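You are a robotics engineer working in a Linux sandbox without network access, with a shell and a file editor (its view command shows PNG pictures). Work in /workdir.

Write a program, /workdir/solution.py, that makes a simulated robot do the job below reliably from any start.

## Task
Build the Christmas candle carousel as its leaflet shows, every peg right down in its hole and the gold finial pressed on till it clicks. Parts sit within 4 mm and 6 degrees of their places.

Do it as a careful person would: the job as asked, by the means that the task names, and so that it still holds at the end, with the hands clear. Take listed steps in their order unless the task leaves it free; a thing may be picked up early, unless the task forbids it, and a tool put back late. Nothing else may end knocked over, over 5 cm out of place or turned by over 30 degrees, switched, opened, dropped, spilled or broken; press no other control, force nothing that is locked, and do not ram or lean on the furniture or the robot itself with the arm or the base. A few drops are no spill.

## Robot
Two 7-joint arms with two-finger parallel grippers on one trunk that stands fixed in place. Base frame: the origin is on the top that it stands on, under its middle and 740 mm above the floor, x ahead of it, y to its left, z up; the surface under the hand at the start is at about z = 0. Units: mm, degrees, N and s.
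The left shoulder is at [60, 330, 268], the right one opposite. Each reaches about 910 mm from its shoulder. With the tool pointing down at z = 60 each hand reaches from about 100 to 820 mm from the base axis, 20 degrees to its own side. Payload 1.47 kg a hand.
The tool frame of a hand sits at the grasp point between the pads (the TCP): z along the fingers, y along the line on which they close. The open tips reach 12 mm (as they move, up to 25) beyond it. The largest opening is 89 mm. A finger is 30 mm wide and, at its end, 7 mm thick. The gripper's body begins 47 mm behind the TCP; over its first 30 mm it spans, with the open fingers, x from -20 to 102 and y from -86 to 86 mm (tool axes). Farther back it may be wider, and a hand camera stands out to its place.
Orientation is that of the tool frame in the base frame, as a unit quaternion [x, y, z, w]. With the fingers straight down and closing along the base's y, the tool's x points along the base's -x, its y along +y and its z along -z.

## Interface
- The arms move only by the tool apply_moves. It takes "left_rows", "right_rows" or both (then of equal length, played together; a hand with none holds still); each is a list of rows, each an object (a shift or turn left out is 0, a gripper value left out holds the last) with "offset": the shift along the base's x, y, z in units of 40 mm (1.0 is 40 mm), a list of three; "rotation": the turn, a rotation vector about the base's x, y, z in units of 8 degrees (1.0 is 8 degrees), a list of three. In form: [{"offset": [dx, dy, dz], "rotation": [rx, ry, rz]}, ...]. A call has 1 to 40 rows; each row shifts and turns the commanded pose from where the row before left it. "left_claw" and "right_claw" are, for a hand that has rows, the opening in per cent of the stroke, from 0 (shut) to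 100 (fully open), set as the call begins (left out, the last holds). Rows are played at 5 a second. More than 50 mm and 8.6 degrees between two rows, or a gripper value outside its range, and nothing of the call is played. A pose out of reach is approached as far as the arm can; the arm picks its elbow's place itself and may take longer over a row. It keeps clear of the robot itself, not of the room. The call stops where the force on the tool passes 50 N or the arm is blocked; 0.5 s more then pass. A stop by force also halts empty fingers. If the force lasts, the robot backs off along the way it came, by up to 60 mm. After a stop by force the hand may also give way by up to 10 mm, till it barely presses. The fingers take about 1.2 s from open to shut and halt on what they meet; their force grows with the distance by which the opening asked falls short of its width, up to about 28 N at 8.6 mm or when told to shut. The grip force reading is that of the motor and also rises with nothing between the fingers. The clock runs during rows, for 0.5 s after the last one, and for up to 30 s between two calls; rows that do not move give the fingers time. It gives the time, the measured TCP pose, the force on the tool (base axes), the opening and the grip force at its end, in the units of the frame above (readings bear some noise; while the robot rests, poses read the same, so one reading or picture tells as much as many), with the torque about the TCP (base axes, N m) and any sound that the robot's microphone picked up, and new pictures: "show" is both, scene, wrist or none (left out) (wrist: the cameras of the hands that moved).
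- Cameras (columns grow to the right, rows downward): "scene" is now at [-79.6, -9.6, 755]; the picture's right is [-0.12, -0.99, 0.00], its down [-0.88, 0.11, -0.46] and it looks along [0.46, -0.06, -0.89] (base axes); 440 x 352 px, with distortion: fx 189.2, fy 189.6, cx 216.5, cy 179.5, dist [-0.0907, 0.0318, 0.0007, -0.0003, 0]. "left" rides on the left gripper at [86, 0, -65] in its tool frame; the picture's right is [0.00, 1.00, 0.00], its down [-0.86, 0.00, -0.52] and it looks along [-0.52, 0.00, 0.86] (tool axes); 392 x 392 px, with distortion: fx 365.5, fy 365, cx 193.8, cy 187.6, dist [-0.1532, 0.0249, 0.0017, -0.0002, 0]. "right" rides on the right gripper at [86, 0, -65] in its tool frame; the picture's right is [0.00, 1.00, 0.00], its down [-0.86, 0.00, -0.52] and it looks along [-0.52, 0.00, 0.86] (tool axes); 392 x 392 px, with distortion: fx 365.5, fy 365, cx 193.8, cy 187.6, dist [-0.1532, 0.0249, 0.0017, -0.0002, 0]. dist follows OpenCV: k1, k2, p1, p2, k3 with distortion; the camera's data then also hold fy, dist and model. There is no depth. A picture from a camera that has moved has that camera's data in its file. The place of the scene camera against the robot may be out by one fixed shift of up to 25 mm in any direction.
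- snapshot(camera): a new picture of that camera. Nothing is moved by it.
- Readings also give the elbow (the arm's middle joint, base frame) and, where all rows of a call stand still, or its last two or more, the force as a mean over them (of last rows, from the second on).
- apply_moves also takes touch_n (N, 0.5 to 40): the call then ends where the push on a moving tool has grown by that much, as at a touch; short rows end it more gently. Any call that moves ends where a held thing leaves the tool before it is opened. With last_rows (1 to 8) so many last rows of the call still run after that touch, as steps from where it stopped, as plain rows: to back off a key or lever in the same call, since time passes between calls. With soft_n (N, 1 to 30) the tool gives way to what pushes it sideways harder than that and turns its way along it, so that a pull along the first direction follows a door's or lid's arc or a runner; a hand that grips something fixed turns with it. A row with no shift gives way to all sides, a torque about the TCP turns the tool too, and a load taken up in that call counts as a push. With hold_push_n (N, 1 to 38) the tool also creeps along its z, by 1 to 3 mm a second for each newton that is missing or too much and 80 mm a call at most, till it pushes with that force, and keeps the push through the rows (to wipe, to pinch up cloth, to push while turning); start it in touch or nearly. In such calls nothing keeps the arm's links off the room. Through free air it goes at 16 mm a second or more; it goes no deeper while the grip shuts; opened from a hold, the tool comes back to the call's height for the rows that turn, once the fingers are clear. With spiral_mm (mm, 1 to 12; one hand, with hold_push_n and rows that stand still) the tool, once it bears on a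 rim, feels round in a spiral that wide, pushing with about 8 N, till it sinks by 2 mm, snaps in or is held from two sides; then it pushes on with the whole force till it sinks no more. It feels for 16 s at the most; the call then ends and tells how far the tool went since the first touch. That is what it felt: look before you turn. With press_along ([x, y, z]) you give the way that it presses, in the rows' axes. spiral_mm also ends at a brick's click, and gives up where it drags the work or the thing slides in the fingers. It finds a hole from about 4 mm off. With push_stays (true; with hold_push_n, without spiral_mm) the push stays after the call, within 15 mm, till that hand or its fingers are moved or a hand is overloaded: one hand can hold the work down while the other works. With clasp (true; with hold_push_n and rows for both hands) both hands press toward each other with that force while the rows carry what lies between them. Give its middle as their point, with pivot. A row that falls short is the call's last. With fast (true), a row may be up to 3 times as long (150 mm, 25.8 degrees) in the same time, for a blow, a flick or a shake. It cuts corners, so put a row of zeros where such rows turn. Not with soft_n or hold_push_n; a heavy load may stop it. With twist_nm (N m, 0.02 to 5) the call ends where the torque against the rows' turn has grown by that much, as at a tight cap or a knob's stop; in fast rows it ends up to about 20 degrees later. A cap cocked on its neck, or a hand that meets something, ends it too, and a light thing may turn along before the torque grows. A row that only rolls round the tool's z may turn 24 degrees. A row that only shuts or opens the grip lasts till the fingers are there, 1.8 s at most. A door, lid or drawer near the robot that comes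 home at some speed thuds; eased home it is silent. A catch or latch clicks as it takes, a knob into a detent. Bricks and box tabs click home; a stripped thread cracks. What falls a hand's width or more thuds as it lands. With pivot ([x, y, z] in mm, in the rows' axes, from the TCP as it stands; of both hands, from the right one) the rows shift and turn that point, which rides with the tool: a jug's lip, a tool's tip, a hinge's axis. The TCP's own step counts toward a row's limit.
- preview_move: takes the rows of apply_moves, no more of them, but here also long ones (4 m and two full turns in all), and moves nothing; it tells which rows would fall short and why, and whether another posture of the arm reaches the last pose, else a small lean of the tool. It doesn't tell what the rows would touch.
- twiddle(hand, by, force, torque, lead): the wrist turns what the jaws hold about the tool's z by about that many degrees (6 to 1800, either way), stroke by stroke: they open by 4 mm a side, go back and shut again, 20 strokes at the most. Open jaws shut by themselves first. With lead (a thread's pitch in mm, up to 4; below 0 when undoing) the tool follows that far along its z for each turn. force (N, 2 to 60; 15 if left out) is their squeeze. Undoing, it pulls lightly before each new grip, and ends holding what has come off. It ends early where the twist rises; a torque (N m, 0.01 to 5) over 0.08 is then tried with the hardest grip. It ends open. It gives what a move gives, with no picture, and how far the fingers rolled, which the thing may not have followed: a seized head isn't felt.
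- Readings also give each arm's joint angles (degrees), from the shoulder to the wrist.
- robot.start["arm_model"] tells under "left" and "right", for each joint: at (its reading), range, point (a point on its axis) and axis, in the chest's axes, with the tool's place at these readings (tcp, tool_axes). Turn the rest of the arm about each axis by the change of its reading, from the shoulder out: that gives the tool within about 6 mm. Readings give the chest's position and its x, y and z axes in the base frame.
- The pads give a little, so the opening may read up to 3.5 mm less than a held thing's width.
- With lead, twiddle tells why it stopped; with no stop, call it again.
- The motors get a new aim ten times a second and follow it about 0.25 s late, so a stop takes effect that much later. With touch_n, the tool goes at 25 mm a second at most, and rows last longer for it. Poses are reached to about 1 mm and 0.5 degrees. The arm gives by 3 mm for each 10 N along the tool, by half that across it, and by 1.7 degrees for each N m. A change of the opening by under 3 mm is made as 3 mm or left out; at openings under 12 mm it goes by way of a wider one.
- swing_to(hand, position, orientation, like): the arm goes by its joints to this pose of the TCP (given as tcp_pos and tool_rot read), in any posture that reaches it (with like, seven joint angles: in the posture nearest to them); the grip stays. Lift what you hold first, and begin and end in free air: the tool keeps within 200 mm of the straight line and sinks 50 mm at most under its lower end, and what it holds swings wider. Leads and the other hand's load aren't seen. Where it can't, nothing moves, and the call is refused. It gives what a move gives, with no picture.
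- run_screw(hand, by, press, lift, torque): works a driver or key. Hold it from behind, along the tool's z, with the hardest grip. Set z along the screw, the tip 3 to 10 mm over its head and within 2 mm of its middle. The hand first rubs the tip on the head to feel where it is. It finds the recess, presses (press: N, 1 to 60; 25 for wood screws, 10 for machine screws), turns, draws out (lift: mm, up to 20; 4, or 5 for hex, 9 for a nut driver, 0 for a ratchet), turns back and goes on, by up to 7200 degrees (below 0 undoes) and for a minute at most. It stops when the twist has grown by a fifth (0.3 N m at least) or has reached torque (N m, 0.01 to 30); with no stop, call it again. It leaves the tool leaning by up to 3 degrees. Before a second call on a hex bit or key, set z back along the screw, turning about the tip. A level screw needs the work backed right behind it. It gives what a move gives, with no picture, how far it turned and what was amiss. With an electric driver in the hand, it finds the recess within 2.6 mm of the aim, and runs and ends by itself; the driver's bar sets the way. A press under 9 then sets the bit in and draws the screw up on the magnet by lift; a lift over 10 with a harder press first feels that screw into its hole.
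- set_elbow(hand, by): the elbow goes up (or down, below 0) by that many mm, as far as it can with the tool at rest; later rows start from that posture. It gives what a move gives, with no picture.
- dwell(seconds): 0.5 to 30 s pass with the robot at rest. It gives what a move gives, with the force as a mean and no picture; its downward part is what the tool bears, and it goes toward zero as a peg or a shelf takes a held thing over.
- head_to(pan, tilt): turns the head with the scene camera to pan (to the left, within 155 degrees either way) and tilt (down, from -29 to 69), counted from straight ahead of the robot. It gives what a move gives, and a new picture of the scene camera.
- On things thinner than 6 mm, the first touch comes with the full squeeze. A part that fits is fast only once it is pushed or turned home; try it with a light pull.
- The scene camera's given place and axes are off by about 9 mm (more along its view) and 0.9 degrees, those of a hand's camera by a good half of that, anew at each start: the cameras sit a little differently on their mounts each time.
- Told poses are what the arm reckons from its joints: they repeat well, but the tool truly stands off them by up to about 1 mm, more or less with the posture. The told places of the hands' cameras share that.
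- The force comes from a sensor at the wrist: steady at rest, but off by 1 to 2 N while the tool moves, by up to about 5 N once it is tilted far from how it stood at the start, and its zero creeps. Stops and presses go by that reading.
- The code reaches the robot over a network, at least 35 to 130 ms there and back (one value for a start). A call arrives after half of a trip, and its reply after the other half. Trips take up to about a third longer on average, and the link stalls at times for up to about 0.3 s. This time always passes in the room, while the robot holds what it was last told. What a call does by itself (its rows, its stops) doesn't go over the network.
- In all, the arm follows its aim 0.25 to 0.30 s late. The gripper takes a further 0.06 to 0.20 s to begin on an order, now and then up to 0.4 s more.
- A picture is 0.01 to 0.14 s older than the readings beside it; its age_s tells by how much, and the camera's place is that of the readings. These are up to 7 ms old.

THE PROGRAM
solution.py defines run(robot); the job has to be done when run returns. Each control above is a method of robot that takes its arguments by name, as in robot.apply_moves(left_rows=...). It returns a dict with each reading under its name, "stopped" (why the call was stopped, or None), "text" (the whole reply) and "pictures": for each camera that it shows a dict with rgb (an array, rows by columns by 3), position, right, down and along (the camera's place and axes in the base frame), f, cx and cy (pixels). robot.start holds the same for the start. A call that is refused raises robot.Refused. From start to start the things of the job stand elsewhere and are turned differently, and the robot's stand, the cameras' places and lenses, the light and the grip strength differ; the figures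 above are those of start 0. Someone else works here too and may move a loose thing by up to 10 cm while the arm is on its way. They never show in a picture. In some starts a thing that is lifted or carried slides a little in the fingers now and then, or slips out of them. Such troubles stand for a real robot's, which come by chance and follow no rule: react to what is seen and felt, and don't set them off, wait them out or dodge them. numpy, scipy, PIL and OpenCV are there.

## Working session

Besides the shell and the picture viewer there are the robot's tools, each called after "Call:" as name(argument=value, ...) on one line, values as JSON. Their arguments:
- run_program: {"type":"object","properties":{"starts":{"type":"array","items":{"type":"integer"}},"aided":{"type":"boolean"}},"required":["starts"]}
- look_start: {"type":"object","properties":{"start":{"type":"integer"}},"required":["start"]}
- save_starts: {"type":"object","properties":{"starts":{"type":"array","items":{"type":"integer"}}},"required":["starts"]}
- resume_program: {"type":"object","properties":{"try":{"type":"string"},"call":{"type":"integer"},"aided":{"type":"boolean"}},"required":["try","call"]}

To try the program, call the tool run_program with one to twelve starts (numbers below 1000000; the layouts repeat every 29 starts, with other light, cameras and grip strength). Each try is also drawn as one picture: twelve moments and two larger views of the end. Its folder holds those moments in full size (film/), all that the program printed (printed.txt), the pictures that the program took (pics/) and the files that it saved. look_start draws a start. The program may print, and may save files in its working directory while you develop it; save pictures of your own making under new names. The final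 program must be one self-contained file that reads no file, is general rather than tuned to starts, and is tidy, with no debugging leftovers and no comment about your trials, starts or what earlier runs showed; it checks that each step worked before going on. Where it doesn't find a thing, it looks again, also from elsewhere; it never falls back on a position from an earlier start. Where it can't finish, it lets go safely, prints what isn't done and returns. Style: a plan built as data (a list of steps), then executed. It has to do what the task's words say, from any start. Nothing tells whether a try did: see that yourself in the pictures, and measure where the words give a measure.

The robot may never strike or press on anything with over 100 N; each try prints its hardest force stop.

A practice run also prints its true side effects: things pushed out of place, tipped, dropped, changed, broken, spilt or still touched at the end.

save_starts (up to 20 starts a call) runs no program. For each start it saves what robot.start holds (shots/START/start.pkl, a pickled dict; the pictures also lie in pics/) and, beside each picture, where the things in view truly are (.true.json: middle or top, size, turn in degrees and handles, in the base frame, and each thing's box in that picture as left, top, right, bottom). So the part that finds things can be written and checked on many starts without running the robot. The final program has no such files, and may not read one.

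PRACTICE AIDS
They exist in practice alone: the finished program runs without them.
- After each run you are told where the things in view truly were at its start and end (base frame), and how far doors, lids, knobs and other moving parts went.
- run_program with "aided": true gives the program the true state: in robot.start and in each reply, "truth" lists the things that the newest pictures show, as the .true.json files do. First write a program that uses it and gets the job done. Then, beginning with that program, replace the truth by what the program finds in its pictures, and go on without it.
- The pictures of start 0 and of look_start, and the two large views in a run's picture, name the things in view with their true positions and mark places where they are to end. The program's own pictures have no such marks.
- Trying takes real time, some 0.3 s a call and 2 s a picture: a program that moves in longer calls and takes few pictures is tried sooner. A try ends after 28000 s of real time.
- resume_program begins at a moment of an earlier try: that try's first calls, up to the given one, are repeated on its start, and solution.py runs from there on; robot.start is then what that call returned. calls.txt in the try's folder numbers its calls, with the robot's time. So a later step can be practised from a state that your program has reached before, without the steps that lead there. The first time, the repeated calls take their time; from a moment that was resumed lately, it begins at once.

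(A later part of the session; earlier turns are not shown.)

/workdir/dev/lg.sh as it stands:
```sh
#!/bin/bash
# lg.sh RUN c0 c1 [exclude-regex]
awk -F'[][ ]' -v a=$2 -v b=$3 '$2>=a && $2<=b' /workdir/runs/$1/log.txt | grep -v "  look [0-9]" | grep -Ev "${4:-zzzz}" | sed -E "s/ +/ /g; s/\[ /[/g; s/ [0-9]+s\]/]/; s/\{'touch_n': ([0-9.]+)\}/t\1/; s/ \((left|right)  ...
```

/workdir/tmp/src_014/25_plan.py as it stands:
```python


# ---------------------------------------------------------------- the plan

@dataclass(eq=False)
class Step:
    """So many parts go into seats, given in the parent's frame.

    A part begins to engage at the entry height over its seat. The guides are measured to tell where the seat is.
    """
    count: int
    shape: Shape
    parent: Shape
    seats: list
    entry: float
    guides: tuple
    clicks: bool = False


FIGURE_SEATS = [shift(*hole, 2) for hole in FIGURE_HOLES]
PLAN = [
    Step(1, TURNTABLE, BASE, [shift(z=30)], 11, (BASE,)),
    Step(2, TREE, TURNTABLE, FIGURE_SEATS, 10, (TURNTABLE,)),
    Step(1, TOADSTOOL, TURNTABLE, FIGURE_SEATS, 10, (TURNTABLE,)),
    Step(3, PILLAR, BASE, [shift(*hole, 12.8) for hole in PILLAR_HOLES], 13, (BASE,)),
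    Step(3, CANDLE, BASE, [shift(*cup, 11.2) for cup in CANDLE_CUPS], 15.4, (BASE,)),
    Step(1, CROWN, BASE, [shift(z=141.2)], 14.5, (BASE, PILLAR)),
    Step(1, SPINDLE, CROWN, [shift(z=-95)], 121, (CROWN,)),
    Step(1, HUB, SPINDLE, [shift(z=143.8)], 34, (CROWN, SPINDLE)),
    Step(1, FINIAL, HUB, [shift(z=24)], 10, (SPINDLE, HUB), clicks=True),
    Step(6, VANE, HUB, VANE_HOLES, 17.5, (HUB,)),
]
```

```bash
cd /workdir && cat src/60_arm.py src/25_plan.py dev/trace.py dev/inject.py
```

```text
# ---------------------------------------------------------------- an arm

class Trouble(Exception):
    """Something went otherwise than planned; the step may be tried anew."""


# Balls that cover the links: link, place from the shoulder with all joints at zero, and radius.
BALLS = np.array(sorted({(link, x, side * y, z, radius) for side in (-1, 1) for link, x, y, z, radius in [
    (0, 0, 0, 0, 62), (1, 0, 48, 0, 58), (1, 0, 36, 90, 62), (1, 0, 0, 170, 60), (2, 20, 0, 235, 58),
    (3, 52, 0, 293, 58), (3, 52, 48, 293, 54), (3, 15, 44, 365, 56), (3, -25, 25, 435, 56), (4, -25, 0, 500, 50),
    (4, -25, 0, 565, 62), (5, -25, 0, 635, 78), (5, -101, 0, 625, 50), (5, -101, 0, 690, 50), (6, -101, 0, 745, 50)]}))
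LINK, RADIUS = BALLS[:, 0], BALLS[:, 4]
LONG_STRIDE, SHORT_STRIDE = (70, 60, 80, 80, 100, 80, 170), (15, 15, 20, 20, 25, 20, 45)
REST = np.array([5.0, -42.0, -21.0, 113.0, -15.0, 107.0, -67.0])


class Arm:
    """One arm with its gripper and camera. The readings are shared with the other arm."""

    def __init__(self, robot, readings, hand):
        self.robot, self.readings, self.hand = robot, readings, hand
        self.chain = Chain(readings["arm_model"][hand], np.array(readings["chest position"]))
        self.shoulder = self.chain.points[0]
        upright = inv(self.chain.links(np.zeros(7))[LINK])
        self.ball_places = upright @ np.c_[BALLS[:, 1:4] + self.shoulder, np.ones(len(BALLS))][:, :, None]
        self.mount, self.clicks, self.tried = np.eye(4), 0, []
        self.other = self.tint = self.held = self.grip = self.lost = None

    @property
    def tool(self):
        axes = Rotation.from_quat(self.readings[f"{self.hand}_tool_rot"]).as_matrix()
        return pose(self.readings[f"{self.hand}_tcp_pos"], axes)

    @property
    def joints(self):
        return np.array(self.readings[f"{self.hand}_joint angles"], float)

    @property
    def opening(self):
        return float(np.clip(self.readings[f"{self.hand}_gripper_width"], 0, STROKE))

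    @property
    def force(self):
        return np.array(self.readings[f"{self.hand}_force"], float)

    @property
    def resting(self):
        return np.abs(self.joints - REST).max() < 8

    def balls(self, postures):
        return (self.chain.links(postures)[..., LINK, :, :] @ self.ball_places)[..., :3, 0]

    def call(self, control, **arguments):
        reply = dict(getattr(self.robot, control)(**arguments))
        self.readings.update(reply)
        self.clicks += any(word in str(reply.get("heard")) for word in ("snap", "click"))
        parted = "left the tool" in (reply["stopped"] or "")
        if self.held:
            self.held.pose = self.tool @ self.grip
            if parted or self.opening < 2:
                self.lost, self.held = self.held, None
                raise Trouble(f"the {self.lost.shape.name} slipped out of the {self.hand} hand")
        elif parted:
            reply["stopped"] = None
        return reply

    def rows(self, steps):
        return {f"{self.hand}_rows": [{"offset": (step[:3] / 40).tolist(), "rotation": (step[3:] / 8).tolist()}
                                      for step in np.array(steps, float)]}

    def reaches(self, *stops):
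        """Whether the robot's own control would take the tool straight through these poses."""
        steps = [difference(start, end) for start, end in zip((self.tool, *stops), stops)]
        return "every row is in reach" in self.robot.preview_move(**self.rows(steps))["text"]

    def play(self, steps, opening=None, **options):
        """Plays shifts and turns, each as one row."""
        if opening is not None:
            options[f"{self.hand}_claw"] = float(np.clip(100 * opening / STROKE, 0, 100))
        reply = self.call("apply_moves", **self.rows(steps), **options)
        if reply["stopped"] and not ("touch_n" in options and "as much as was asked" in reply["stopped"]):
            raise Trouble(f"the {self.hand} arm {reply['stopped']}")
        return reply

    def glide(self, target, step=40.0, **options):
        """Goes straight to the pose, by so many mm a row. Tells whether a touch ended the move."""
        for _ in range(2):
            poses = [self.tool] + line(self.tool, target, step, min(8.0, step))
            steps = [difference(start, end) for start, end in zip(poses, poses[1:])]
            if any(self.play(steps[k:k + 40], **options)["stopped"] for k in range(0, len(steps), 40)):
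                return True
            distance, angle = apart(self.tool, target)
            if distance < 10 and angle < 4:
                return False
        raise Trouble(f"the {self.hand} arm fell short by {distance:.0f} mm and {angle:.0f} degrees")

    def press(self, most):
        """Presses straight down, a little harder each time, up to that force. Tells whether something has clicked."""
        start, zero, clicks, total = self.tool, self.force[2], self.clicks, np.zeros(6)
        while self.clicks == clicks and self.force[2] - zero < most and total[2] > -45:
            step = 0.6 * difference(self.tool, start)
            step[2] = -2.0
            self.play([step])
            total += step
        self.play([-total / 4] * 4)
        return self.clicks > clicks

    def settle(self, target, within=0.3):
        """Corrects the last fraction of a mm. Each correction rides on a hop, as the arm ignores tiny moves."""
        hop = np.array([0, 0, 2.6, 0, 0, 0])
        for gain in (0.8, 0.5, 0.4):
            miss = difference(self.tool, target)
            foot = (target - self.tool) @ (self.grip if self.held else np.eye(4))[:, 3]
            if norm(foot[:2]) < within and abs(foot[2]) < 1 and norm(miss[3:]) < 0.6:
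                return
            self.play([gain * miss + hop, -hop])

    def swing(self, posture, stride=LONG_STRIDE):
        """Goes to a posture by the joints, in stages that are short enough to keep to the planned way.

        Where a stage is refused, the arm takes shorter ones, and at last feels its way straight on.
        """
        stages = int(np.ceil((np.abs(posture - self.joints) / stride).max()))
        for stage in np.linspace(self.joints, posture, stages + 1)[1:]:
            tool = self.chain.tool_at(stage)
            try:
                stopped = self.call("swing_to", hand=self.hand, position=tool[:3, 3].tolist(), like=stage.tolist(),
                                    orientation=Rotation.from_matrix(tool[:3, :3]).as_quat().tolist())["stopped"]
            except self.robot.Refused:
                stopped = self.glide(tool, touch_n=7) if stride == SHORT_STRIDE else self.swing(stage, SHORT_STRIDE)
            if stopped:
                raise Trouble(f"the {self.hand} arm was stopped on its way")

    def travel(self, way):
        """Glides to the poses and swings to the postures of a way."""
        for leg in way:
            if leg.ndim == 1:
                self.swing(leg)
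            elif max(apart(self.tool, leg)) > 2:
                self.glide(leg)

    def set_opening(self, opening):
        if abs(opening - self.opening) > 1.5:
            self.play([np.zeros(6)], opening)

    def let_go(self, clearance):
        self.held = None
        self.set_opening(min(STROKE, self.opening + 2 * clearance))

    def in_front(self, tool):
        return [Thing(fingers(round(self.opening)), tool), Thing(gripper(round(self.other.opening)), self.other.tool)]

    def camera_at(self, tool):
        return Camera(tool @ CAMERA, self.mount, self.in_front(tool))

    def look(self):
        picture = self.play([np.zeros(6)], show="wrist")["pictures"][self.hand]
        view = View(picture, self.mount, self.in_front(self.tool), self.tint)
        self.tint = view.tint
        return view


# ---------------------------------------------------------------- the plan

@dataclass(eq=False)
class Clear:
    """Parts that the carousel would hem in, once it is that wide, are laid farther off."""
    shapes: tuple
    radius: float

    def __str__(self):
        return "clearing the ground round the base"


@dataclass(eq=False)
class Insert:
    """So many parts go into seats, given in the parent's frame.

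    A part begins to engage at the entry height over its seat. The guides are measured to tell where the seat is.
    """
    count: int
    shape: Shape
    parent: Shape
    seats: list
    entry: float
    guides: tuple

    def __str__(self):
        return f"setting {self.count} x {self.shape.name} on the {self.parent.name}"


@dataclass(eq=False)
class Press:
    """The part is pressed down till it clicks."""
    shape: Shape

    def __str__(self):
        return f"pressing the {self.shape.name} home"


@dataclass(eq=False)
class Turn:
    """A part that turns freely is turned, by a part that sits in it, till it is that well in line with the base."""
    shape: Shape
    handles: tuple
    within: float

    def __str__(self):
        return f"lining up the {self.shape.name}"


FIGURE_SEATS = [shift(*hole, 2) for hole in FIGURE_HOLES]
PLAN = [
    Insert(1, TURNTABLE, BASE, [shift(z=30)], entry=11, guides=(BASE,)),
    Insert(2, TREE, TURNTABLE, FIGURE_SEATS, entry=10, guides=(TURNTABLE,)),
    Insert(1, TOADSTOOL, TURNTABLE, FIGURE_SEATS, entry=10, guides=(TURNTABLE,)),
    Turn(TURNTABLE, handles=(TOADSTOOL, TREE), within=2.5),
    Clear((HUB, FINIAL), radius=95),
    Clear((VANE,), radius=125),
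    Insert(3, PILLAR, BASE, [shift(*hole, 12.8) for hole in PILLAR_HOLES], entry=13, guides=(BASE,)),
    Insert(3, CANDLE, BASE, [shift(*cup, 11.2) for cup in CANDLE_CUPS], entry=15.4, guides=(BASE,)),
    Insert(1, CROWN, BASE, [shift(z=141.2)], entry=14.5, guides=(BASE, PILLAR)),
    Insert(1, SPINDLE, CROWN, [shift(z=-95)], entry=121, guides=(CROWN,)),
    Insert(1, HUB, SPINDLE, [shift(z=143.8)], entry=34, guides=(CROWN, SPINDLE)),
    Insert(1, FINIAL, HUB, [shift(z=24)], entry=10, guides=(SPINDLE, HUB)),
    Press(FINIAL),
    Insert(6, VANE, HUB, VANE_HOLES, entry=17.5, guides=(HUB,)),
    Turn(HUB, handles=(FINIAL,), within=1.6),
]
INSERTS = [step for step in PLAN if isinstance(step, Insert)]
PARTS = [step.shape for step in INSERTS]


# ================= dev trace (not part of the final program)
import warnings; warnings.filterwarnings('ignore','Gimbal')
import pickle as _pk, time as _time, traceback as _tb, sys as _sys
np.set_printoptions(precision=1,suppress=True,linewidth=200)
_S=dict(calls=0,looks=0,t=0.0,b=None,t0=_time.time())
_log=open('log.txt','w'); _rec=open('looks.pkl','wb'); _st=open('states.pkl','wb')
def L(*a):
    print(f"[{_S['calls']} {_S['t']:.0f}s]",*a,file=_log); _log.flush()
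def _d(T): return np.r_[T[:3,3],Rotation.from_matrix(T[:3,:3]).as_euler('ZYX',degrees=True)].round(1)
def _six(T): return np.r_[T[:3,3],rotvec(T)].round(1)
def _things():
    T=_S['b'].bench.things
    return [(t.shape.name,t.pose.copy(),T.index(t.home) if t.home in T else None,t.merit) for t in T]
def _state():
    b=_S['b']; T=b.bench.things
    return dict(call=_S['calls'],things=_things(),read={k:v for k,v in b.crew.arms[0].readings.items() if k not in('pictures','truth','text')},
        arms=[dict(mount=a.mount.copy(),tint=a.tint,held=T.index(a.held) if a.held in T else None,grip=a.grip) for a in b.crew.arms])
def _wrap(cls,name,before=None,after=None):
    if not hasattr(cls,name): return
    f=getattr(cls,name)
    def g(self,*a,**k):
        c=before(self,*a,**k) if before else None
        r=f(self,*a,**k)
        if after: after(self,r,c,*a,**k)
        return r
    setattr(cls,name,g)
def _where():
    f=_sys._getframe(); out=[]
    while f:
        n=f.f_code.co_name
        if n not in('g','call','play','h','run','_run','build','proceed','advance','add_part','fit_in','<lambda>','<genexpr>') and not n.startswith('_'): out.append(n)
        if n=='run': break
        f=f.f_back
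    return '/'.join(out[::-1])
class _Robot:
    def __init__(s,r): s.r=r; s.start=r.start; s.Refused=r.Refused; s.keys=set(r.start)
    def __getattr__(s,n):
        def h(**k):
            if n=='preview_move':
                r=s.r.preview_move(**k)
                if 'every row' not in r['text']: L('PREVIEW',r['text'][:150],_where())
                return r
            _S['calls']+=1
            try: r=getattr(s.r,n)(**k)
            except s.Refused as e: L('REFUSED',n,e); raise
            _S['t']=r.get('time',0); hand=k.get('hand') or ('left' if 'left_rows' in k else 'right')
            extra={x:r[x] for x in r if x not in s.keys and not any(y in x for y in('mean force','joints allow','truth','stopped in'))}
            o={x:k[x] for x in k if x not in('left_rows','right_rows','position','orientation','like','hand')}
            L('   .',_where(),hand[0],np.array(r[hand+'_tcp_pos']),'F',np.array(r[hand+'_force']),'w',r[hand+'_gripper_width'],o or '',('STOP '+r['stopped'][11:90]) if r['stopped'] else '')
            if extra: L('SOUND',str(extra)[:150],_where())
            if r.get('truth'): _S['truth']=r['truth']
            return r
        return h
def _look(a,v,c):
    _S['looks']+=1; v.n=_S['looks']; p=dict(a.readings['pictures'][a.hand]); p['rgb']=cv2.imencode('.png',np.asarray(p['rgb'],np.uint8))[1]
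    _pk.dump(dict(_state(),n=v.n,hand=a.hand,pic=p,where=_where(),truth=_S.pop('truth',None)),_rec); _rec.flush()
    L('  look',v.n,a.hand,_where())
_wrap(Arm,'look',after=_look)
_wrap(Builder,'__init__',after=lambda b,r,c,*a:_S.update(b=b))
def _adv(b,step):
    L('=== advance',step,'real',round(_time.time()-_S['t0']),'cpu',round(_time.process_time()),'mem',__import__('resource').getrusage(0).ru_maxrss>>10); _pk.dump(_state(),_st); _st.flush()
_wrap(Builder,'advance',_adv)
def _ch(b,t,t0,thing,goals,above,kind):
    L('choose',thing.shape.name,_d(thing.pose),kind.__name__[:4]+('-relay' if 'relay' in _where() else '-direct'),round(_time.process_time()-t0,1),'s ->',
      t and (t.arm.hand,'cost',round(float(t.cost),1),'grasp',_d(t.grasp.frame).tolist(),'take',_d(thing.pose@t.grasp.frame@DOWN)[3:].tolist(),'leave',_d(t.goal@t.grasp.frame@DOWN).tolist(),'goal',_d(t.goal)[3:].tolist(),t.take_clearance,t.leave_clearance,t.short))
_wrap(Builder,'choose',lambda *a:_time.process_time(),_ch)
def _rf(b,r,p0,thing,views,*a,**k): L('    refit',thing.shape.name,[getattr(v,'n',0) for v in views],r and round(float(thing.merit),2),'d',np.r_[(thing.pose-p0)[:3,3],rotvec(thing.pose@inv(p0))],'->',_d(thing.pose))
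_wrap(Bench,'refit',lambda b,t,*a,**k:t.pose,_rf)
def _me(s,r,g0,views): arm=s.arm; L('  measure',arm.held.shape.name,[v.n for v in views],r,round(float(arm.held.merit),2),'dgrip',np.r_[(arm.grip-g0)[:3,3],rotvec(arm.grip@inv(g0))])
_wrap(Seating,'measure',lambda s,*a,**k:s.arm.grip,_me)
def _ga(c,r,g0,arm,views): L('  gauge',arm.held.shape.name,[v.n for v in views],r,round(float(arm.held.merit),2),'dgrip',np.r_[(arm.grip-g0)[:3,3],rotvec(arm.grip@inv(g0))])
_wrap(Crew,'gauge',lambda c,arm,v:arm.grip,_ga)
def _se(b,r,old,shape,*a,**k):
    for t in b.things:
        if t not in old: L('  found',t.shape.name,round(float(t.merit),2),_d(t.pose))
    if b.missing(shape): L('  MISSING',shape.name,b.missing(shape))
_wrap(Bench,'search',lambda b,*a,**k:list(b.things),_se)
_wrap(Bench,'forget',lambda b,t:L('  forget',t.shape.name,_d(t.pose)))
_wrap(Crew,'calibrate',after=lambda c,r,_,arm:L('mount',arm.hand,_six(arm.mount)))
_print=print
def print(t,*a,**k):
    if isinstance(t,Exception): L('TROUBLE',repr(t),'at',[f.name for f in _tb.extract_tb(t.__traceback__) if f.name!='g'][2:]); _print(str(t)[:70])
    else: _print(t,*a,**k)
_wrap(Seating,'__init__',after=lambda s,*a:_S.update(seat=s))
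def _gl(a,r,c,*x,**k):
    s=_S.get('seat')
    if s and a.held is s.part and 'insert' in _where() and 'travel' not in _where():
        g,t=s.seat,s.part; L('    at',np.r_[(t.pose-g)[:3,3],rotvec(t.pose@inv(g))],'touch' if r else '',k)
_wrap(Arm,'glide',after=_gl); _wrap(Arm,'settle',after=_gl)
def _off(t):
    b=_S['b'].bench.of(BASE)[0]; y=lambda u:round(float(wrap(bearing((inv(b.pose)@u.pose)[:,0]),60 if u.shape in(HUB,VANE) else 120)),1)
    return t.shape.name,_six(inv(in_its_hole(t))@t.pose).tolist(),round(float(t.merit),2),*(['yaw',y(t)] if t.shape.period else []),*(['parent yaw',y(t.home)] if t.home.shape in(HUB,TURNTABLE) else [])
_wrap(Seating,'looks_right',after=lambda s,r,c:L('SEATED' if r else 'WRONG',*_off(s.part)))
_wrap(Builder,'audit',after=lambda b,r,c:L('AUDIT',r,[round(float(b.bench.twist(t)),1) for t in b.bench.built(*ROTORS)]))
_wrap(Bench,'fallen',after=lambda b,r,c,v:r and L('FALLEN',[t.shape.name for t in r],[x.n for x in v]))
_wrap(Bench,'twist',after=lambda b,r,c,t:'line_up' in _where() and L('  twist',t.shape.name,round(float(r),1),(t.pose-b.of(BASE)[0].pose)[:2,3]))
_run=run
def run(robot):
    try: _run(_Robot(robot))
    except Exception:
        L('CRASH',_tb.format_exc()); print(_tb.format_exc()[-600:])
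    finally:
        if _S['b']: _pk.dump(_state(),_st); _st.flush()
        L('end real',round(_time.time()-_S['t0']),'cpu',round(_time.process_time()))

# ---- dev fault injection: drops parts by opening the fingers, and forces presses on vanes
_rng=np.random.default_rng(); _todo={}
def _drop(arm):
    L('INJECT drop',arm.held.shape.name,_d(arm.held.pose)); h,arm.held=arm.held,None
    arm.set_opening(arm.opening+16); arm.held=h; arm.set_opening(0)
def _tk(b,r,c,t,lift):
    if c and _todo.get(t.thing.shape):
        _todo[t.thing.shape]-=1
        if not _todo[t.thing.shape]:
            arm=t.arm; sp=b.crew.space(arm); base=b.bench.of(BASE)[0]
            d=unit((base.centre-t.thing.centre)*(1,1,0))*_rng.choice([0,30,60,100])
            for up in (10,40,70,100):
                p=sp.followed(arm.joints,[shift(z=up)@arm.tool,shift(*d[:2],up)@arm.tool])
                if p is not None and sp.carries(p,6):
                    arm.glide(shift(z=up)@arm.tool); arm.glide(shift(*d[:2],0)@arm.tool); break
            _drop(arm)
_wrap(Builder,'take',lambda b,t,l:not t.arm.held,_tk)
def _pick(b,r,c,*a):
    for s in _rng.choice([PILLAR,PILLAR,CANDLE,CANDLE,SPINDLE,VANE],1).tolist()+_rng.choice([TREE,TOADSTOOL,FINIAL,HUB,CROWN,TURNTABLE,VANE],1).tolist(): _todo[s]=int(_rng.integers(INVENTORY[s]))+1
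    L('INJECT',{s.name:n for s,n in _todo.items()})
_wrap(Builder,'__init__',after=_pick)
def _pr(b,s):
    global PROUD
    PROUD=-9 if _rng.random()<.1 else 1.4
_wrap(Builder,'seat',_pr)
```

```bash
cd /workdir && grep -nE "TROUBLE|REFUSED|CRASH|PREVIEW|INJECT|AUDIT" runs/024_start64/log.txt | cut -c1-250 | head -14
```

```text
1:[0 0s] INJECT {'candle': 1, 'turntable': 1}
38:[23 46s] PREVIEW left hand would fall short: row 1 (row 1: the arm would meet the robot's body; short by 12.0 mm and 0.0 degrees; another posture of the arm reaches th first_survey/calibrate/overview/park/way_to_rest/swung_way/ways_out/reaches
110:[54 130s] INJECT drop turntable [282.1  21.2  55.2  34.1  -0.    0.4]
113:[56 133s] TROUBLE Trouble('the turntable slipped out of the right hand') at ['advance', 'add_part', 'fit_in', '_tk', '_drop', 'set_opening', 'play', 'call']
533:[292 589s] INJECT drop candle [ 377.3 -342.    66.2    0.1   -0.4   -0.6]
536:[294 592s] TROUBLE Trouble('the candle slipped out of the right hand') at ['advance', 'add_part', 'fit_in', '_tk', '_drop', 'set_opening', 'play', 'call']
1294:[711 1370s] TROUBLE Trouble('the right arm fell short by 125 mm and 0 degrees') at ['advance', 'add_part', 'make_sure_of', 'inspect', 'close_view', 'view_from', 'travel', 'glide']
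1309:[721 1393s] TROUBLE Trouble('the right arm fell short by 122 mm and 0 degrees') at ['advance', 'add_part', 'make_sure_of', 'inspect', 'close_view', 'view_from', 'travel', 'glide']
1324:[731 1418s] TROUBLE Trouble('the right arm fell short by 121 mm and 0 degrees') at ['advance', 'add_part', 'make_sure_of', 'inspect', 'close_view', 'view_from', 'travel', 'glide']
1339:[741 1442s] TROUBLE Trouble('the right arm fell short by 124 mm and 0 degrees') at ['advance', 'add_part', 'make_sure_of', 'inspect', 'close_view', 'view_from', 'travel', 'glide']
1354:[751 1465s] TROUBLE Trouble('the right arm fell short by 125 mm and 0 degrees') at ['advance', 'add_part', 'make_sure_of', 'inspect', 'close_view', 'view_from', 'travel', 'glide']
1369:[761 1488s] TROUBLE Trouble('the right arm fell short by 122 mm and 0 degrees') at ['advance', 'add_part', 'make_sure_of', 'inspect', 'close_view', 'view_from', 'travel', 'glide']
1384:[771 1513s] TROUBLE Trouble('the right arm fell short by 122 mm and 0 degrees') at ['advance', 'add_part', 'make_sure_of', 'inspect', 'close_view', 'view_from', 'travel', 'glide']
1399:[781 1536s] TROUBLE Trouble('the right arm fell short by 122 mm and 0 degrees') at ['advance', 'add_part', 'make_sure_of', 'inspect', 'close_view', 'view_from', 'travel', 'glide']
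```

```bash
cd /workdir && W=200 dev/lg.sh 024_start64 700 724; cat src/65_space.py src/50_chain.py
```

```text
[700] . seat/looks_right/look/look r [318.4 -150.4 305.8] F [-0.4 0.5 -0.1] w 22.7 {'show': 'wrist'} 
[701] . seat/looks_right/look/look l [384.4 -79.1 317.2] F [0.3 0.7 1.6] w 88.8 {'show': 'wrist'} 
[701] refit hub [145, 146] 0.76 d [0.5 -0.6 0.2 1.6 0.5 -0.1] -> [316.9 -138.2 189.3 160.4 -1.6 0.7]
[701] refit vane [145, 146] 0.89 d [-0. -0.2 0.6 -0.1 0.5 0.1] -> [321.4 -159. 214.4 -79.6 2.2 -2.2]
[701] SEATED vane [0.2, -0.1, 0.6, -0.5, 0.0, 0.1] 0.89 yaw 6.9 parent yaw 6.9
[701] === advance setting 6 x vane on the hub real 1794 cpu 266 mem 268
[702] . make_sure_of/inspect/park/travel/swing l [264.2 483.2 440.7] F [-0.3 -0.4 0.7] w 88.8 
[703] . make_sure_of/inspect/open/set_opening r [317.6 -150.3 305.9] F [-0.5 0.7 -0.2] w 88.8 {'right_claw': 100.0} 
[704] . make_sure_of/inspect/close_view/view_from/travel/swing r [158.8 114.1 183. ] F [-0.6 0.2 0. ] w 88.8 
[705] . make_sure_of/inspect/close_view/view_from/travel/glide r [158.8 114.2 143.3] F [-0.5 0.6 0.1] w 88.8 
[706] . make_sure_of/inspect/close_view/view_from/look r [159.1 114.4 143.5] F [-0.5 0.6 0.1] w 88.8 {'show': 'wrist'} 
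[707] . make_sure_of/inspect/close_view/view_from/travel/glide r [160.2 114. 524.4] F [-0.6 0.3 0. ] w 88.8 
[708] . make_sure_of/inspect/close_view/view_from/travel/swing r [129.1 127.6 413. ] F [-0.3 0.5 0.1] w 88.8 
[709] . make_sure_of/inspect/close_view/view_from/travel/swing r [58.8 125.6 363.2] F [-0.2 0.2 0.4] w 88.8 
[710] . make_sure_of/inspect/close_view/view_from/travel/glide r [59.9 126.7 268.2] F [-0.2 0.1 0.1] w 88.8 
[710] SOUND {'right hand out of reach, approached as far as the arm can': 'row 3 (row 3: the arm would meet the other arm; short by 15.0 mm and 0.0 degrees)'} make_sure_of/inspect/close_view/view_from
[711] . make_sure_of/inspect/close_view/view_from/travel/glide r [59.6 126.7 268.6] F [-0.5 0.2 0.2] w 88.8 
[711] SOUND {'right hand out of reach, approached as far as the arm can': 'row 1 (row 1: the arm would meet the other arm; short by 31.0 mm and 0.0 degrees)'} make_sure_of/inspect/close_view/view_from
[711] TROUBLE Trouble('the right arm fell short by 125 mm and 0 degrees') at ['advance', 'add_part', 'make_sure_of', 'inspect', 'close_view', 'view_from', 'travel', 'glide']
[711] === advance setting 6 x vane on the hub real 1817 cpu 268 mem 268
[712] . make_sure_of/inspect/close_view/view_from/travel/glide r [58.8 126.9 309.8] F [-0.7 0. -0.3] w 88.8 
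[713] . make_sure_of/inspect/close_view/view_from/travel/swing r [134.2 131.2 392.4] F [-0.3 0.3 0.3] w 88.8 
[714] . make_sure_of/inspect/close_view/view_from/travel/swing r [159. 114.5 523. ] F [-0.5 0. -0.1] w 88.8 
[715] . make_sure_of/inspect/close_view/view_from/travel/glide r [158.7 113.7 142.7] F [-0.8 0.3 0.5] w 88.8 
[716] . make_sure_of/inspect/close_view/view_from/look r [158.8 114.1 143. ] F [-0.7 0.1 0.5] w 88.8 {'show': 'wrist'} 
[717] . make_sure_of/inspect/close_view/view_from/travel/glide r [159. 114.7 523.4] F [-0.7 0.1 -0.1] w 88.8 
[718] . make_sure_of/inspect/close_view/view_from/travel/swing r [126.7 127.9 417.5] F [-0.3 -0.1 0.2] w 88.8 
[719] . make_sure_of/inspect/close_view/view_from/travel/swing r [59. 125.7 363.2] F [-0.5 0.3 0.7] w 88.8 
[720] . make_sure_of/inspect/close_view/view_from/travel/glide r [59.9 126.2 265.6] F [-0.2 0. 0.2] w 88.8 
[720] SOUND {'right hand out of reach, approached as far as the arm can': 'row 3 (row 3: the arm would meet the other arm; short by 12.0 mm and 0.0 degrees)'} make_sure_of/inspect/close_view/view_from
[721] . make_sure_of/inspect/close_view/view_from/travel/glide r [59.7 126.2 265.9] F [-0.4 0.1 0.4] w 88.8 
[721] SOUND {'right hand out of reach, approached as far as the arm can': 'row 1 (row 1: the arm would meet the other arm; short by 31.0 mm and 0.0 degrees)'} make_sure_of/inspect/close_view/view_from
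[721] TROUBLE Trouble('the right arm fell short by 122 mm and 0 degrees') at ['advance', 'add_part', 'make_sure_of', 'inspect', 'close_view', 'view_from', 'travel', 'glide']
[721] === advance setting 6 x vane on the hub real 1835 cpu 270 mem 268
[722] . make_sure_of/inspect/close_view/view_from/travel/glide r [58.9 126.2 307.4] F [-0.3 0.6 0.8] w 88.8 
[723] . make_sure_of/inspect/close_view/view_from/travel/swing r [134. 131.8 391.5] F [-0.5 0.1 0.5] w 88.8 
[724] . make_sure_of/inspect/close_view/view_from/travel/swing r [158.8 114.5 522.7] F [-0.3 0.1 0.4] w 88.8 


# ---------------------------------------------------------------- free room and ways through it

class Space:
    """The room that one arm has among the things, with the other arm in any of some postures."""

    def __init__(self, arm, things, other_postures, floor):
        self.arm, self.chain, self.floor, other = arm, arm.chain, floor, arm.other
        self.things = things + [Thing(gripper(round(other.opening)), tool) for tool in other.chain.tool_at(other_postures)]
        self.points = np.vstack([thing.cloud for thing in self.things])
        self.tree = cKDTree(self.points)
        self.other_balls = other.balls(other_postures).reshape(-1, 3)
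        self.other_radius = np.tile(RADIUS, len(other_postures))

    def gap(self, points, enough=40.0):
        """How near the points come to the things."""
        return min(enough, self.tree.query(points, distance_upper_bound=enough)[0].min())

    def box_gaps(self, tool, boxes, enough=25.0):
        """How near each box of the tool comes to the things and the mat."""
        local = moved(inv(tool), self.points)
        local = local[((local > boxes[:, 0].min(0) - enough) & (local < boxes[:, 1].max(0) + enough)).all(1)]
        corners = moved(tool, box_corners(boxes))
        depths = corners[:, 2].copy()
        for thing in self.things:
            if norm(corners - thing.centre, axis=1).min() < thing.shape.radius:
                inside = thing.shape.solids[0].depth_of(moved(inv(thing.pose), corners))
                depths = np.where(inside < 3, np.minimum(inside, depths), depths)
        return np.minimum(box_distance(boxes, local).min(1, initial=enough), depths.reshape(-1, 8).min(1))

    def arm_gaps(self, postures, berth=15):
        """For each posture, the room that the links have to spare, giving the other arm a berth."""
        balls, tools = self.arm.balls(postures), inv(self.chain.tool_at(postures))
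        outer, wrist, trunk = LINK >= 2, LINK >= 5, LINK <= 1
        things = np.minimum(self.tree.query(balls[:, outer], distance_upper_bound=140)[0], balls[:, outer, 2] - 30)
        other = norm(balls[:, :, None] - self.other_balls, axis=-1) - RADIUS[:, None] - self.other_radius
        own = norm(balls[:, wrist, None] - balls[:, None, trunk], axis=-1) - RADIUS[wrist, None] - RADIUS[trunk]
        around = np.concatenate([balls[:, LINK <= 2], np.tile(self.other_balls, (len(balls), 1, 1))], axis=1)
        local = np.einsum("nij,nkj->nki", tools[:, :3, :3], around) + tools[:, None, :3, 3]
        hand = box_distance(gripper_boxes(0, 60), local.reshape(-1, 3)).min(0).reshape(around.shape[:2])
        return np.min([(things - RADIUS[outer]).min(1) - 15, other.min((1, 2)) - berth, own.min((1, 2)) - 28,
                       (hand - np.r_[RADIUS[LINK <= 2] + 17, self.other_radius + berth]).min(1) - 15], axis=0)

    def followed(self, posture, stops):
        """The postures in which the arm goes straight from stop to stop, or None where it can't."""
        stops = [self.chain.tool_at(posture), *stops]
        path = self.chain.follow(posture, [step for leg in zip(stops, stops[1:]) for step in line(*leg, 25.0)])
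        if path is not None and self.chain.slack(path).min() > min(4, self.chain.slack(posture) - 1):
            if self.arm_gaps(path).min() > min(0, self.arm_gaps(posture[None])[0] - 1):
                return path
        return None

    def strain(self, postures):
        """How awkward the postures are: a low elbow, joints near their ends, a straight or flipped wrist."""
        elbows = self.arm.balls(postures)[:, LINK == 3, 2].mean(1)
        ends = np.maximum(0, 30 - self.chain.slack(postures)) / 15
        return np.maximum(0, 540 - elbows) / 100 + ends + np.maximum(0, 35 - postures[:, 5]) / 25 + (postures[:, 2] / 90) ** 2

    def postures(self, stops, count=1):
        """Easy postures at the first stop from which the arm can go on through the others.

        For a single stop, as for a look, the wrist isn't flipped.
        """
        found = self.chain.postures(stops[0])
        flipped = (found[:, 5] < 10) | (np.abs(found[:, 4]) > 110)
        found = found[(self.chain.slack(found) > 7) & (~flipped | (len(stops) > 1))]
        if len(found):
            gaps = self.arm_gaps(found)
            cost = self.strain(found) + np.abs(found - self.arm.joints).max(1) / 250 - np.minimum(gaps, 30) / 30
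            found = found[gaps > 0][np.argsort(cost[gaps > 0])]
        good = []
        for _ in range(count + 3):
            if len(found) and len(good) < count:
                if len(stops) == 1 or self.followed(found[0], stops[1:]) is not None:
                    good.append(found[0])
                found = found[np.abs(found - found[0]).max(1) > 25]
        return good

    def carries(self, path, margin, floor=0.0):
        """Whether the hand and its load keep the margin from all things, and above the floor, along the postures."""
        cloud = gripper(round(self.arm.opening)).cloud
        if self.arm.held:
            load = self.arm.held.shape.cloud
            cloud = np.vstack([cloud, moved(self.arm.grip, load[::1 + len(load) // 400])])
        points = np.array([moved(tool, cloud) for tool in self.chain.tool_at(path)])
        lowest = points[..., 2].min(1)
        return lowest.min() > min(floor, lowest[0] - 5, lowest[-1] - 5) and self.gap(points, margin) >= margin

    def exits(self, posture):
        """Postures in free air that a straight move reaches from this one, the lowest first."""
        tool, found = self.chain.tool_at(posture), []
        away = unit((tool[:3, 3] - self.arm.shoulder) * (1, 1, 0))
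        for distance in (0, 40, 90, 150, 220, 300, 380):
            for direction in (UP, UP + 0.6 * away, UP - 0.6 * away, -tool[:3, 2], away) if distance else (UP,):
                path = self.followed(posture, [shift(*distance * unit(direction)) @ tool])
                if path is not None and self.carries(path[-1:], 28) and self.carries(path, 3):
                    found.append((distance, path[-1]))
                    break
        return found

    def swings(self, start, end):
        """Whether the arm can go from one posture to another by its joints, no nearer to anything than is safe."""
        path = np.linspace(start, end, int(np.abs(end - start).max() / 2.5) + 2)
        gaps = self.arm_gaps(path, 40)
        return gaps.min() > min(-5, gaps[0] - 1) and self.carries(path, 22, self.floor)

    def straight_way(self, stops):
        """A way to the first stop that leaves the arm fit for the others, as a list of one pose; or None."""
        distance, angle = apart(self.arm.tool, stops[0])
        path = self.followed(self.arm.joints, stops[:1]) if angle < 100 else None
        if path is not None and (len(stops) == 1 or self.followed(path[-1], stops[1:]) is not None):
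            easy = self.chain.slack(path[-1]) > 15 and path[-1, 5] > 15 and abs(path[-1, 2]) < 90
            margin = min(20.0, 2 + distance / 8 + angle / 3)
            if (easy or distance < 80) and self.carries(path, margin, self.floor) and self.arm.reaches(stops[0]):
                return [stops[0]]
        return None

    def ways_out(self):
        """The exits from where the arm is now, each with its length and the way there."""
        found = [(rise, posture, self.chain.tool_at(posture)) for rise, posture in self.exits(self.arm.joints)]
        return [(rise, posture, [tool] if rise else []) for rise, posture, tool in found if not rise or self.arm.reaches(tool)]

    def swung_way(self, target, postures):
        """A way to the pose in one of the postures, as a list of poses to glide to and postures to swing to; or None."""
        starts = self.ways_out() if postures else []
        for posture in postures:
            pairs = sorted(product(starts, self.exits(posture)), key=lambda pair: pair[0][0] + pair[1][0])
            for (_, start, way), (_, end) in pairs:
                if self.swings(start, end):
                    return way + [end, target]
        return None

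    def way(self, stops):
        return self.straight_way(stops) or self.swung_way(stops[0], self.postures(stops, 3))

    def way_to_rest(self):
        return self.swung_way(self.chain.tool_at(REST), [REST])

    def detour_to_rest(self):
        """A way to the rest posture by another one that is picked at random; or None."""
        chance = np.random.default_rng(0)
        for _, (_, start, way) in product(range(60), self.ways_out()):
            between = start + chance.random(7) * (REST - start) + chance.normal(size=7) * 20
            if self.chain.slack(between) > 10 and self.swings(start, between) and self.swings(between, REST):
                return way + [between, REST]
        return None

    def way_aside(self):
        """The short straight way that gives the arm the most room; or None."""
        ways = []
        for direction in np.array(list(product((-1, 0, 1), (-1, 0, 1), (0, 1))), float):
            tool = shift(*50 * unit(direction)) @ self.arm.tool
            path = self.followed(self.arm.joints, [tool]) if direction.any() else None
            if path is not None and self.carries(path, 3) and self.arm.reaches(tool):
                hand = self.gap(moved(tool, gripper(round(self.arm.opening)).cloud))
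                ways.append((hand + min(10, self.arm_gaps(path[-1:], 40)[0]) + min(20, self.chain.slack(path[-1])), [tool]))
        return max(ways, key=lambda way: way[0], default=(0, None))[1]


def camera_pose(point, distance, heading, pitch):
    """A camera that looks at the point along a heading, pitched so far from straight down."""
    return shift(*point) @ turn("z", heading) @ turn("y", -pitch) @ DOWN @ turn("z", 90) @ shift(z=-distance)


# ---------------------------------------------------------------- arm kinematics

LEAST_ELBOW_BEND = 34.0


class Chain:
    """The seven joints of an arm: a ball shoulder, an elbow and a wrist with an offset last axis."""

    def __init__(self, model, chest):
        self.home = np.array(model["at"], float)
        self.low, self.high = np.array(model["range"], float).T
        self.low[3] = max(self.low[3], LEAST_ELBOW_BEND)
        self.axes = unit(np.array(model["axis"], float))
        self.points = np.array(model["point"], float) + chest
        axes = Rotation.from_matrix(np.array(model["tool_axes"]).T).as_matrix()
        self.tool = pose(np.array(model["tcp"]) + chest, axes)
        self.cross = np.cross(np.eye(3), self.axes[:, None])
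        self.cross_twice = self.cross @ self.cross

    def _joint(self, index, radians):
        sine, cosine = np.sin(radians)[..., None, None], np.cos(radians)[..., None, None]
        change = sine * self.cross[index] + (1 - cosine) * self.cross_twice[index]
        result = np.tile(np.eye(4), np.shape(radians) + (1, 1))
        result[..., :3, :3] += change
        result[..., :3, 3] = -(change @ self.points[index][..., None])[..., 0]
        return result

    def links(self, joints):
        """How each link has moved from the home posture."""
        result = self._joint(slice(None), np.radians(joints - self.home))
        for k in range(1, 7):
            result[..., k, :, :] = result[..., k - 1, :, :] @ result[..., k, :, :]
        return result

    def tool_at(self, joints):
        return self.links(joints)[..., 6, :, :] @ self.tool

    def slack(self, joints):
        """Degrees left to the nearest joint limit."""
        return np.minimum(joints - self.low, self.high - joints).min(-1)

    def follow(self, joints, poses):
        """The postures in which the arm passes these poses with the least joint motion, or None."""
        path = []
        for target in poses:
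            before = joints
            for _ in range(8):
                links = self.links(joints)
                tool = links[6] @ self.tool
                change = target[:3, :3] @ tool[:3, :3].T
                twist = (change - change.T)[[2, 0, 1], [1, 2, 0]] / 2
                error = np.r_[(target[:3, 3] - tool[:3, 3]) / 300, twist]
                if norm(error) < 0.004:
                    break
                axes = np.einsum("kij,kj->ki", links[:, :3, :3], self.axes)
                points = np.einsum("kij,kj->ki", links[:, :3, :3], self.points) + links[:, :3, 3]
                jacobian = np.c_[np.cross(axes, tool[:3, 3] - points) / 300, axes].T
                gram = jacobian @ jacobian.T + 1e-4 * np.eye(6)
                joints = joints + np.degrees(jacobian.T @ np.linalg.solve(gram, error))
            else:
                return None
            if np.abs(joints - before).max() > 40:
                return None
            path.append(joints)

    def postures(self, target):
        """Postures that reach the pose, spread over the elbow's freedom."""
        shoulder, elbow, wrist = self.points[[0, 3, 4]]
        last = np.radians(np.arange(self.low[6], self.high[6], 2.0) - self.home[6])
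        rest = target @ inv(self.tool) @ self._joint(6, -last)
        reach = norm(rest[:, :3, :3] @ wrist + rest[:, :3, 3] - shoulder, axis=1)
        fore, upper = wrist - elbow, shoulder - elbow
        cosine = (fore @ fore + upper @ upper - reach ** 2) / (2 * norm(fore) * norm(upper))
        folded = self._angle(3, fore, upper)
        with np.errstate(invalid="ignore"):
            bend = folded - np.sign(folded) * np.arccos(cosine)
            undone = self._joint(3, -bend)
            seen = np.einsum("nji,nj->ni", rest[:, :3, :3], shoulder - rest[:, :3, 3]) - wrist
            found = []
            for fifth, sixth in self._two_angles(4, seen, undone[:, :3, :3] @ shoulder + undone[:, :3, 3] - wrist):
                ball = (rest @ self._joint(5, -sixth) @ self._joint(4, -fifth) @ undone)[:, :3, :3]
                for first, second in self._two_angles(0, self.axes[2], ball @ self.axes[2]):
                    roll = (self._joint(1, -second) @ self._joint(0, -first))[:, :3, :3] @ ball
                    third = self._angle(2, self.axes[1], roll @ self.axes[1])
                    found.append(np.c_[first, second, third, bend, fifth, sixth, last])
        found = wrap(np.degrees(np.vstack(found)) + self.home)
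        found = found[np.isfinite(found).all(1)]
        return found[self.slack(found) > 0]

    def _angle(self, index, start, end):
        """The turn about a joint's axis that takes start towards end."""
        axis = self.axes[index]
        return np.arctan2(np.cross(start, end) @ axis, (start * end).sum(-1) - (start @ axis) * (end @ axis))

    def _two_angles(self, index, start, end):
        """Both pairs of turns about two joints at right angles that take start to end."""
        outer, inner = self.axes[index], self.axes[index + 1]
        start, end = np.broadcast_arrays(unit(start), unit(end))
        a, b = (end @ outer)[:, None], (start @ inner)[:, None]
        for sign in (1, -1):
            middle = a * outer + b * inner + sign * np.sqrt(1 - a * a - b * b) * np.cross(outer, inner)
            yield self._angle(index, middle, end), self._angle(index + 1, start, middle)
```

```bash
cd /workdir && grep -E "TROUBLE|REFUSED|CRASH|INJECT|AUDIT|WRONG|choose spindle|found spindle" runs/024_start71/log.txt | sed -E "s/ +/ /g; s/\[ /[/g" | cut -c1-260 | head -40
```

```text
[0 0s] INJECT {'spindle': 1, 'turntable': 1}
[42 81s] found spindle 0.84 [505.8 -280.9 7.9 8.5 0. -0. ]
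[54 131s] INJECT drop turntable [290.2 -1.6 55.6 0.3 0.2 0.3]
[56 133s] TROUBLE Trouble('the turntable slipped out of the right hand') at ['advance', 'add_part', 'fit_in', '_tk', '_drop', 'set_opening', 'play', 'call']
[375 734s] WRONG candle [-1.4, -1.6, 5.1, 0.9, -1.6, -0.0] 0.86
[375 734s] TROUBLE Trouble('the carousel looks wrong after setting the candle') at ['advance', 'add_part', 'fit_in', 'seat']
[386 757s] AUDIT True [-0.3]
[478 917s] choose spindle [504.4 -282. 6.3 8.8 0.2 -0.3] firm-direct 0.8 s -> ('right', 'cost', 0.1, 'grasp', [0.0, -0.0, 153.9, -75.0, 0.0, 180.0], 'take', [113.8, 0.2, 0.3], 'leave', [330.2, -124.0, 199.8, 120.3, -0.2, -0.2], 'goal', [15.3, -0.1, 0.2], 9, 5,
[492 942s] INJECT drop spindle [482.6 -262.6 172.3 8.8 -0.1 0.1]
[494 944s] TROUBLE Trouble('the spindle slipped out of the right hand') at ['advance', 'add_part', 'fit_in', '_tk', '_drop', 'set_opening', 'play', 'call']
[503 964s] found spindle 0.82 [482.6 -224.9 6.9 139. 89.9 50.3]
[512 995s] choose spindle [482.7 -225.7 5.2 116.4 89.8 27.6] firm-direct 0.0 s -> None
[512 995s] choose spindle [482.7 -225.7 5.2 116.4 89.8 27.6] turn-relay 0.1 s -> None
[512 995s] choose spindle [482.7 -225.7 5.2 116.4 89.8 27.6] make-direct 14.7 s -> None
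[512 995s] choose spindle [482.7 -225.7 5.2 116.4 89.8 27.6] make-relay 14.3 s -> None
[521 1042s] found spindle 0.83 [482.7 -224.7 8.7 -179.3 85.7 92. ]
[530 1071s] choose spindle [483. -225.6 4.7 178.4 85.7 89.6] turn-relay 0.1 s -> None
[530 1071s] choose spindle [483. -225.6 4.7 178.4 85.7 89.6] make-relay 15.7 s -> ('right', 'cost', 22.7, 'grasp', [-23.2, 0.9, 71.3, 177.6, -84.4, 0.0], 'take', [-91.4, 5.6, -1.9], 'leave', [462.3, -522.1, 29.0, 179.5, 5.5, -5.1], 'goal', [90.0, 82.5, 90.0], 
[553 1129s] found spindle 0.94 [391.3 -516.6 6.1 89.1 82.6 88.3]
[553 1129s] choose spindle [391.3 -516.6 6.1 89.1 82.6 88.3] firm-direct 0.0 s -> None
[553 1129s] choose spindle [391.3 -516.6 6.1 89.1 82.6 88.3] turn-relay 0.9 s -> ('right', 'cost', 14.6, 'grasp', [-23.5, 6.3, 138.0, 165.0, -90.0, 0.0], 'take', [-179.3, 0.2, 7.6], 'leave', [520.8, -492.7, 30.0, -150.0, -0.0, 7.5], 'goal', [120.0, 82.5, 90.0]
[573 1176s] found spindle 0.94 [402.7 -563.1 5.9 119.2 80.3 88.7]
[573 1176s] choose spindle [402.7 -563.1 5.9 119.2 80.3 88.7] firm-direct 0.0 s -> None
[573 1176s] choose spindle [402.7 -563.1 5.9 119.2 80.3 88.7] turn-relay 0.7 s -> ('right', 'cost', 15.4, 'grasp', [-23.5, 6.3, 138.0, 165.0, -90.0, 0.0], 'take', [-149.6, 0.2, 5.3], 'leave', [431.0, -523.2, 30.0, -0.0, -0.0, 7.5], 'goal', [-90.0, 82.5, 90.0],
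[596 1232s] found spindle 0.96 [569.9 -518.9 5.7 -89.8 80.8 89.8]
[596 1232s] choose spindle [569.9 -518.9 5.7 -89.8 80.8 89.8] firm-direct 0.0 s -> None
[596 1232s] choose spindle [569.9 -518.9 5.7 -89.8 80.8 89.8] turn-relay 0.6 s -> ('right', 'cost', 14.0, 'grasp', [-23.5, 6.3, 138.0, 165.0, -90.0, 0.0], 'take', [0.4, 0.0, 5.8], 'leave', [431.0, -523.2, 30.0, -0.0, -0.0, 7.5], 'goal', [-90.0, 82.5, 90.0], 9,
[617 1284s] found spindle 0.96 [568.4 -519.2 6.4 -89.4 80.2 90.3]
[617 1284s] choose spindle [568.4 -519.2 6.4 -89.4 80.2 90.3] firm-direct 0.1 s -> None
[617 1284s] choose spindle [568.4 -519.2 6.4 -89.4 80.2 90.3] turn-relay 1.0 s -> ('right', 'cost', 18.0, 'grasp', [-24.4, 0.0, 138.0, 180.0, -90.0, 0.0], 'take', [0.3, -0.1, -9.8], 'leave', [458.3, -476.0, 30.0, -60.0, -0.0, -7.5], 'goal', [-150.0, 82.5, 90.0
[639 1340s] found spindle 0.96 [525.6 -597. 5.8 -150.3 78. 89.3]
[639 1340s] choose spindle [525.6 -597. 5.8 -150.3 78. 89.3] firm-direct 0.1 s -> None
[639 1340s] choose spindle [525.6 -597. 5.8 -150.3 78. 89.3] turn-relay 0.8 s -> ('right', 'cost', 15.5, 'grasp', [-24.4, 0.0, 138.0, 180.0, -90.0, 0.0], 'take', [-59.7, 0.1, -12.0], 'leave', [476.8, -569.0, 30.0, 90.0, -0.0, -7.5], 'goal', [-0.0, 82.5, 90.0],
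[662 1396s] found spindle 0.95 [484.2 -429.4 5.8 -0.5 83.1 89.7]
[662 1396s] choose spindle [484.2 -429.4 5.8 -0.5 83.1 89.7] firm-direct 0.1 s -> None
[662 1396s] choose spindle [484.2 -429.4 5.8 -0.5 83.1 89.7] turn-relay 0.7 s -> ('right', 'cost', 14.6, 'grasp', [-24.4, 0.0, 138.0, 180.0, -90.0, 0.0], 'take', [89.8, 0.0, -6.9], 'leave', [476.8, -569.0, 30.0, 90.0, -0.0, -7.5], 'goal', [-0.0, 82.5, 90.0], 9
[681 1442s] found spindle 0.94 [483.5 -430.8 6.1 0.2 83.5 90. ]
[681 1442s] choose spindle [483.5 -430.8 6.1 0.2 83.5 90. ] firm-direct 0.1 s -> None
[681 1442s] choose spindle [483.5 -430.8 6.1 0.2 83.5 90. ] turn-relay 0.8 s -> ('right', 'cost', 18.1, 'grasp', [-23.5, 6.3, 138.0, 165.0, -90.0, 0.0], 'take', [90.1, -0.0, 8.5], 'leave', [358.3, -564.0, 30.0, 60.0, -0.0, 7.5], 'goal', [-30.0, 82.5, 90.0], 9,
[701 1486s] found spindle 0.95 [421.1 -440.4 5.1 -30.3 81.8 89.5]
```

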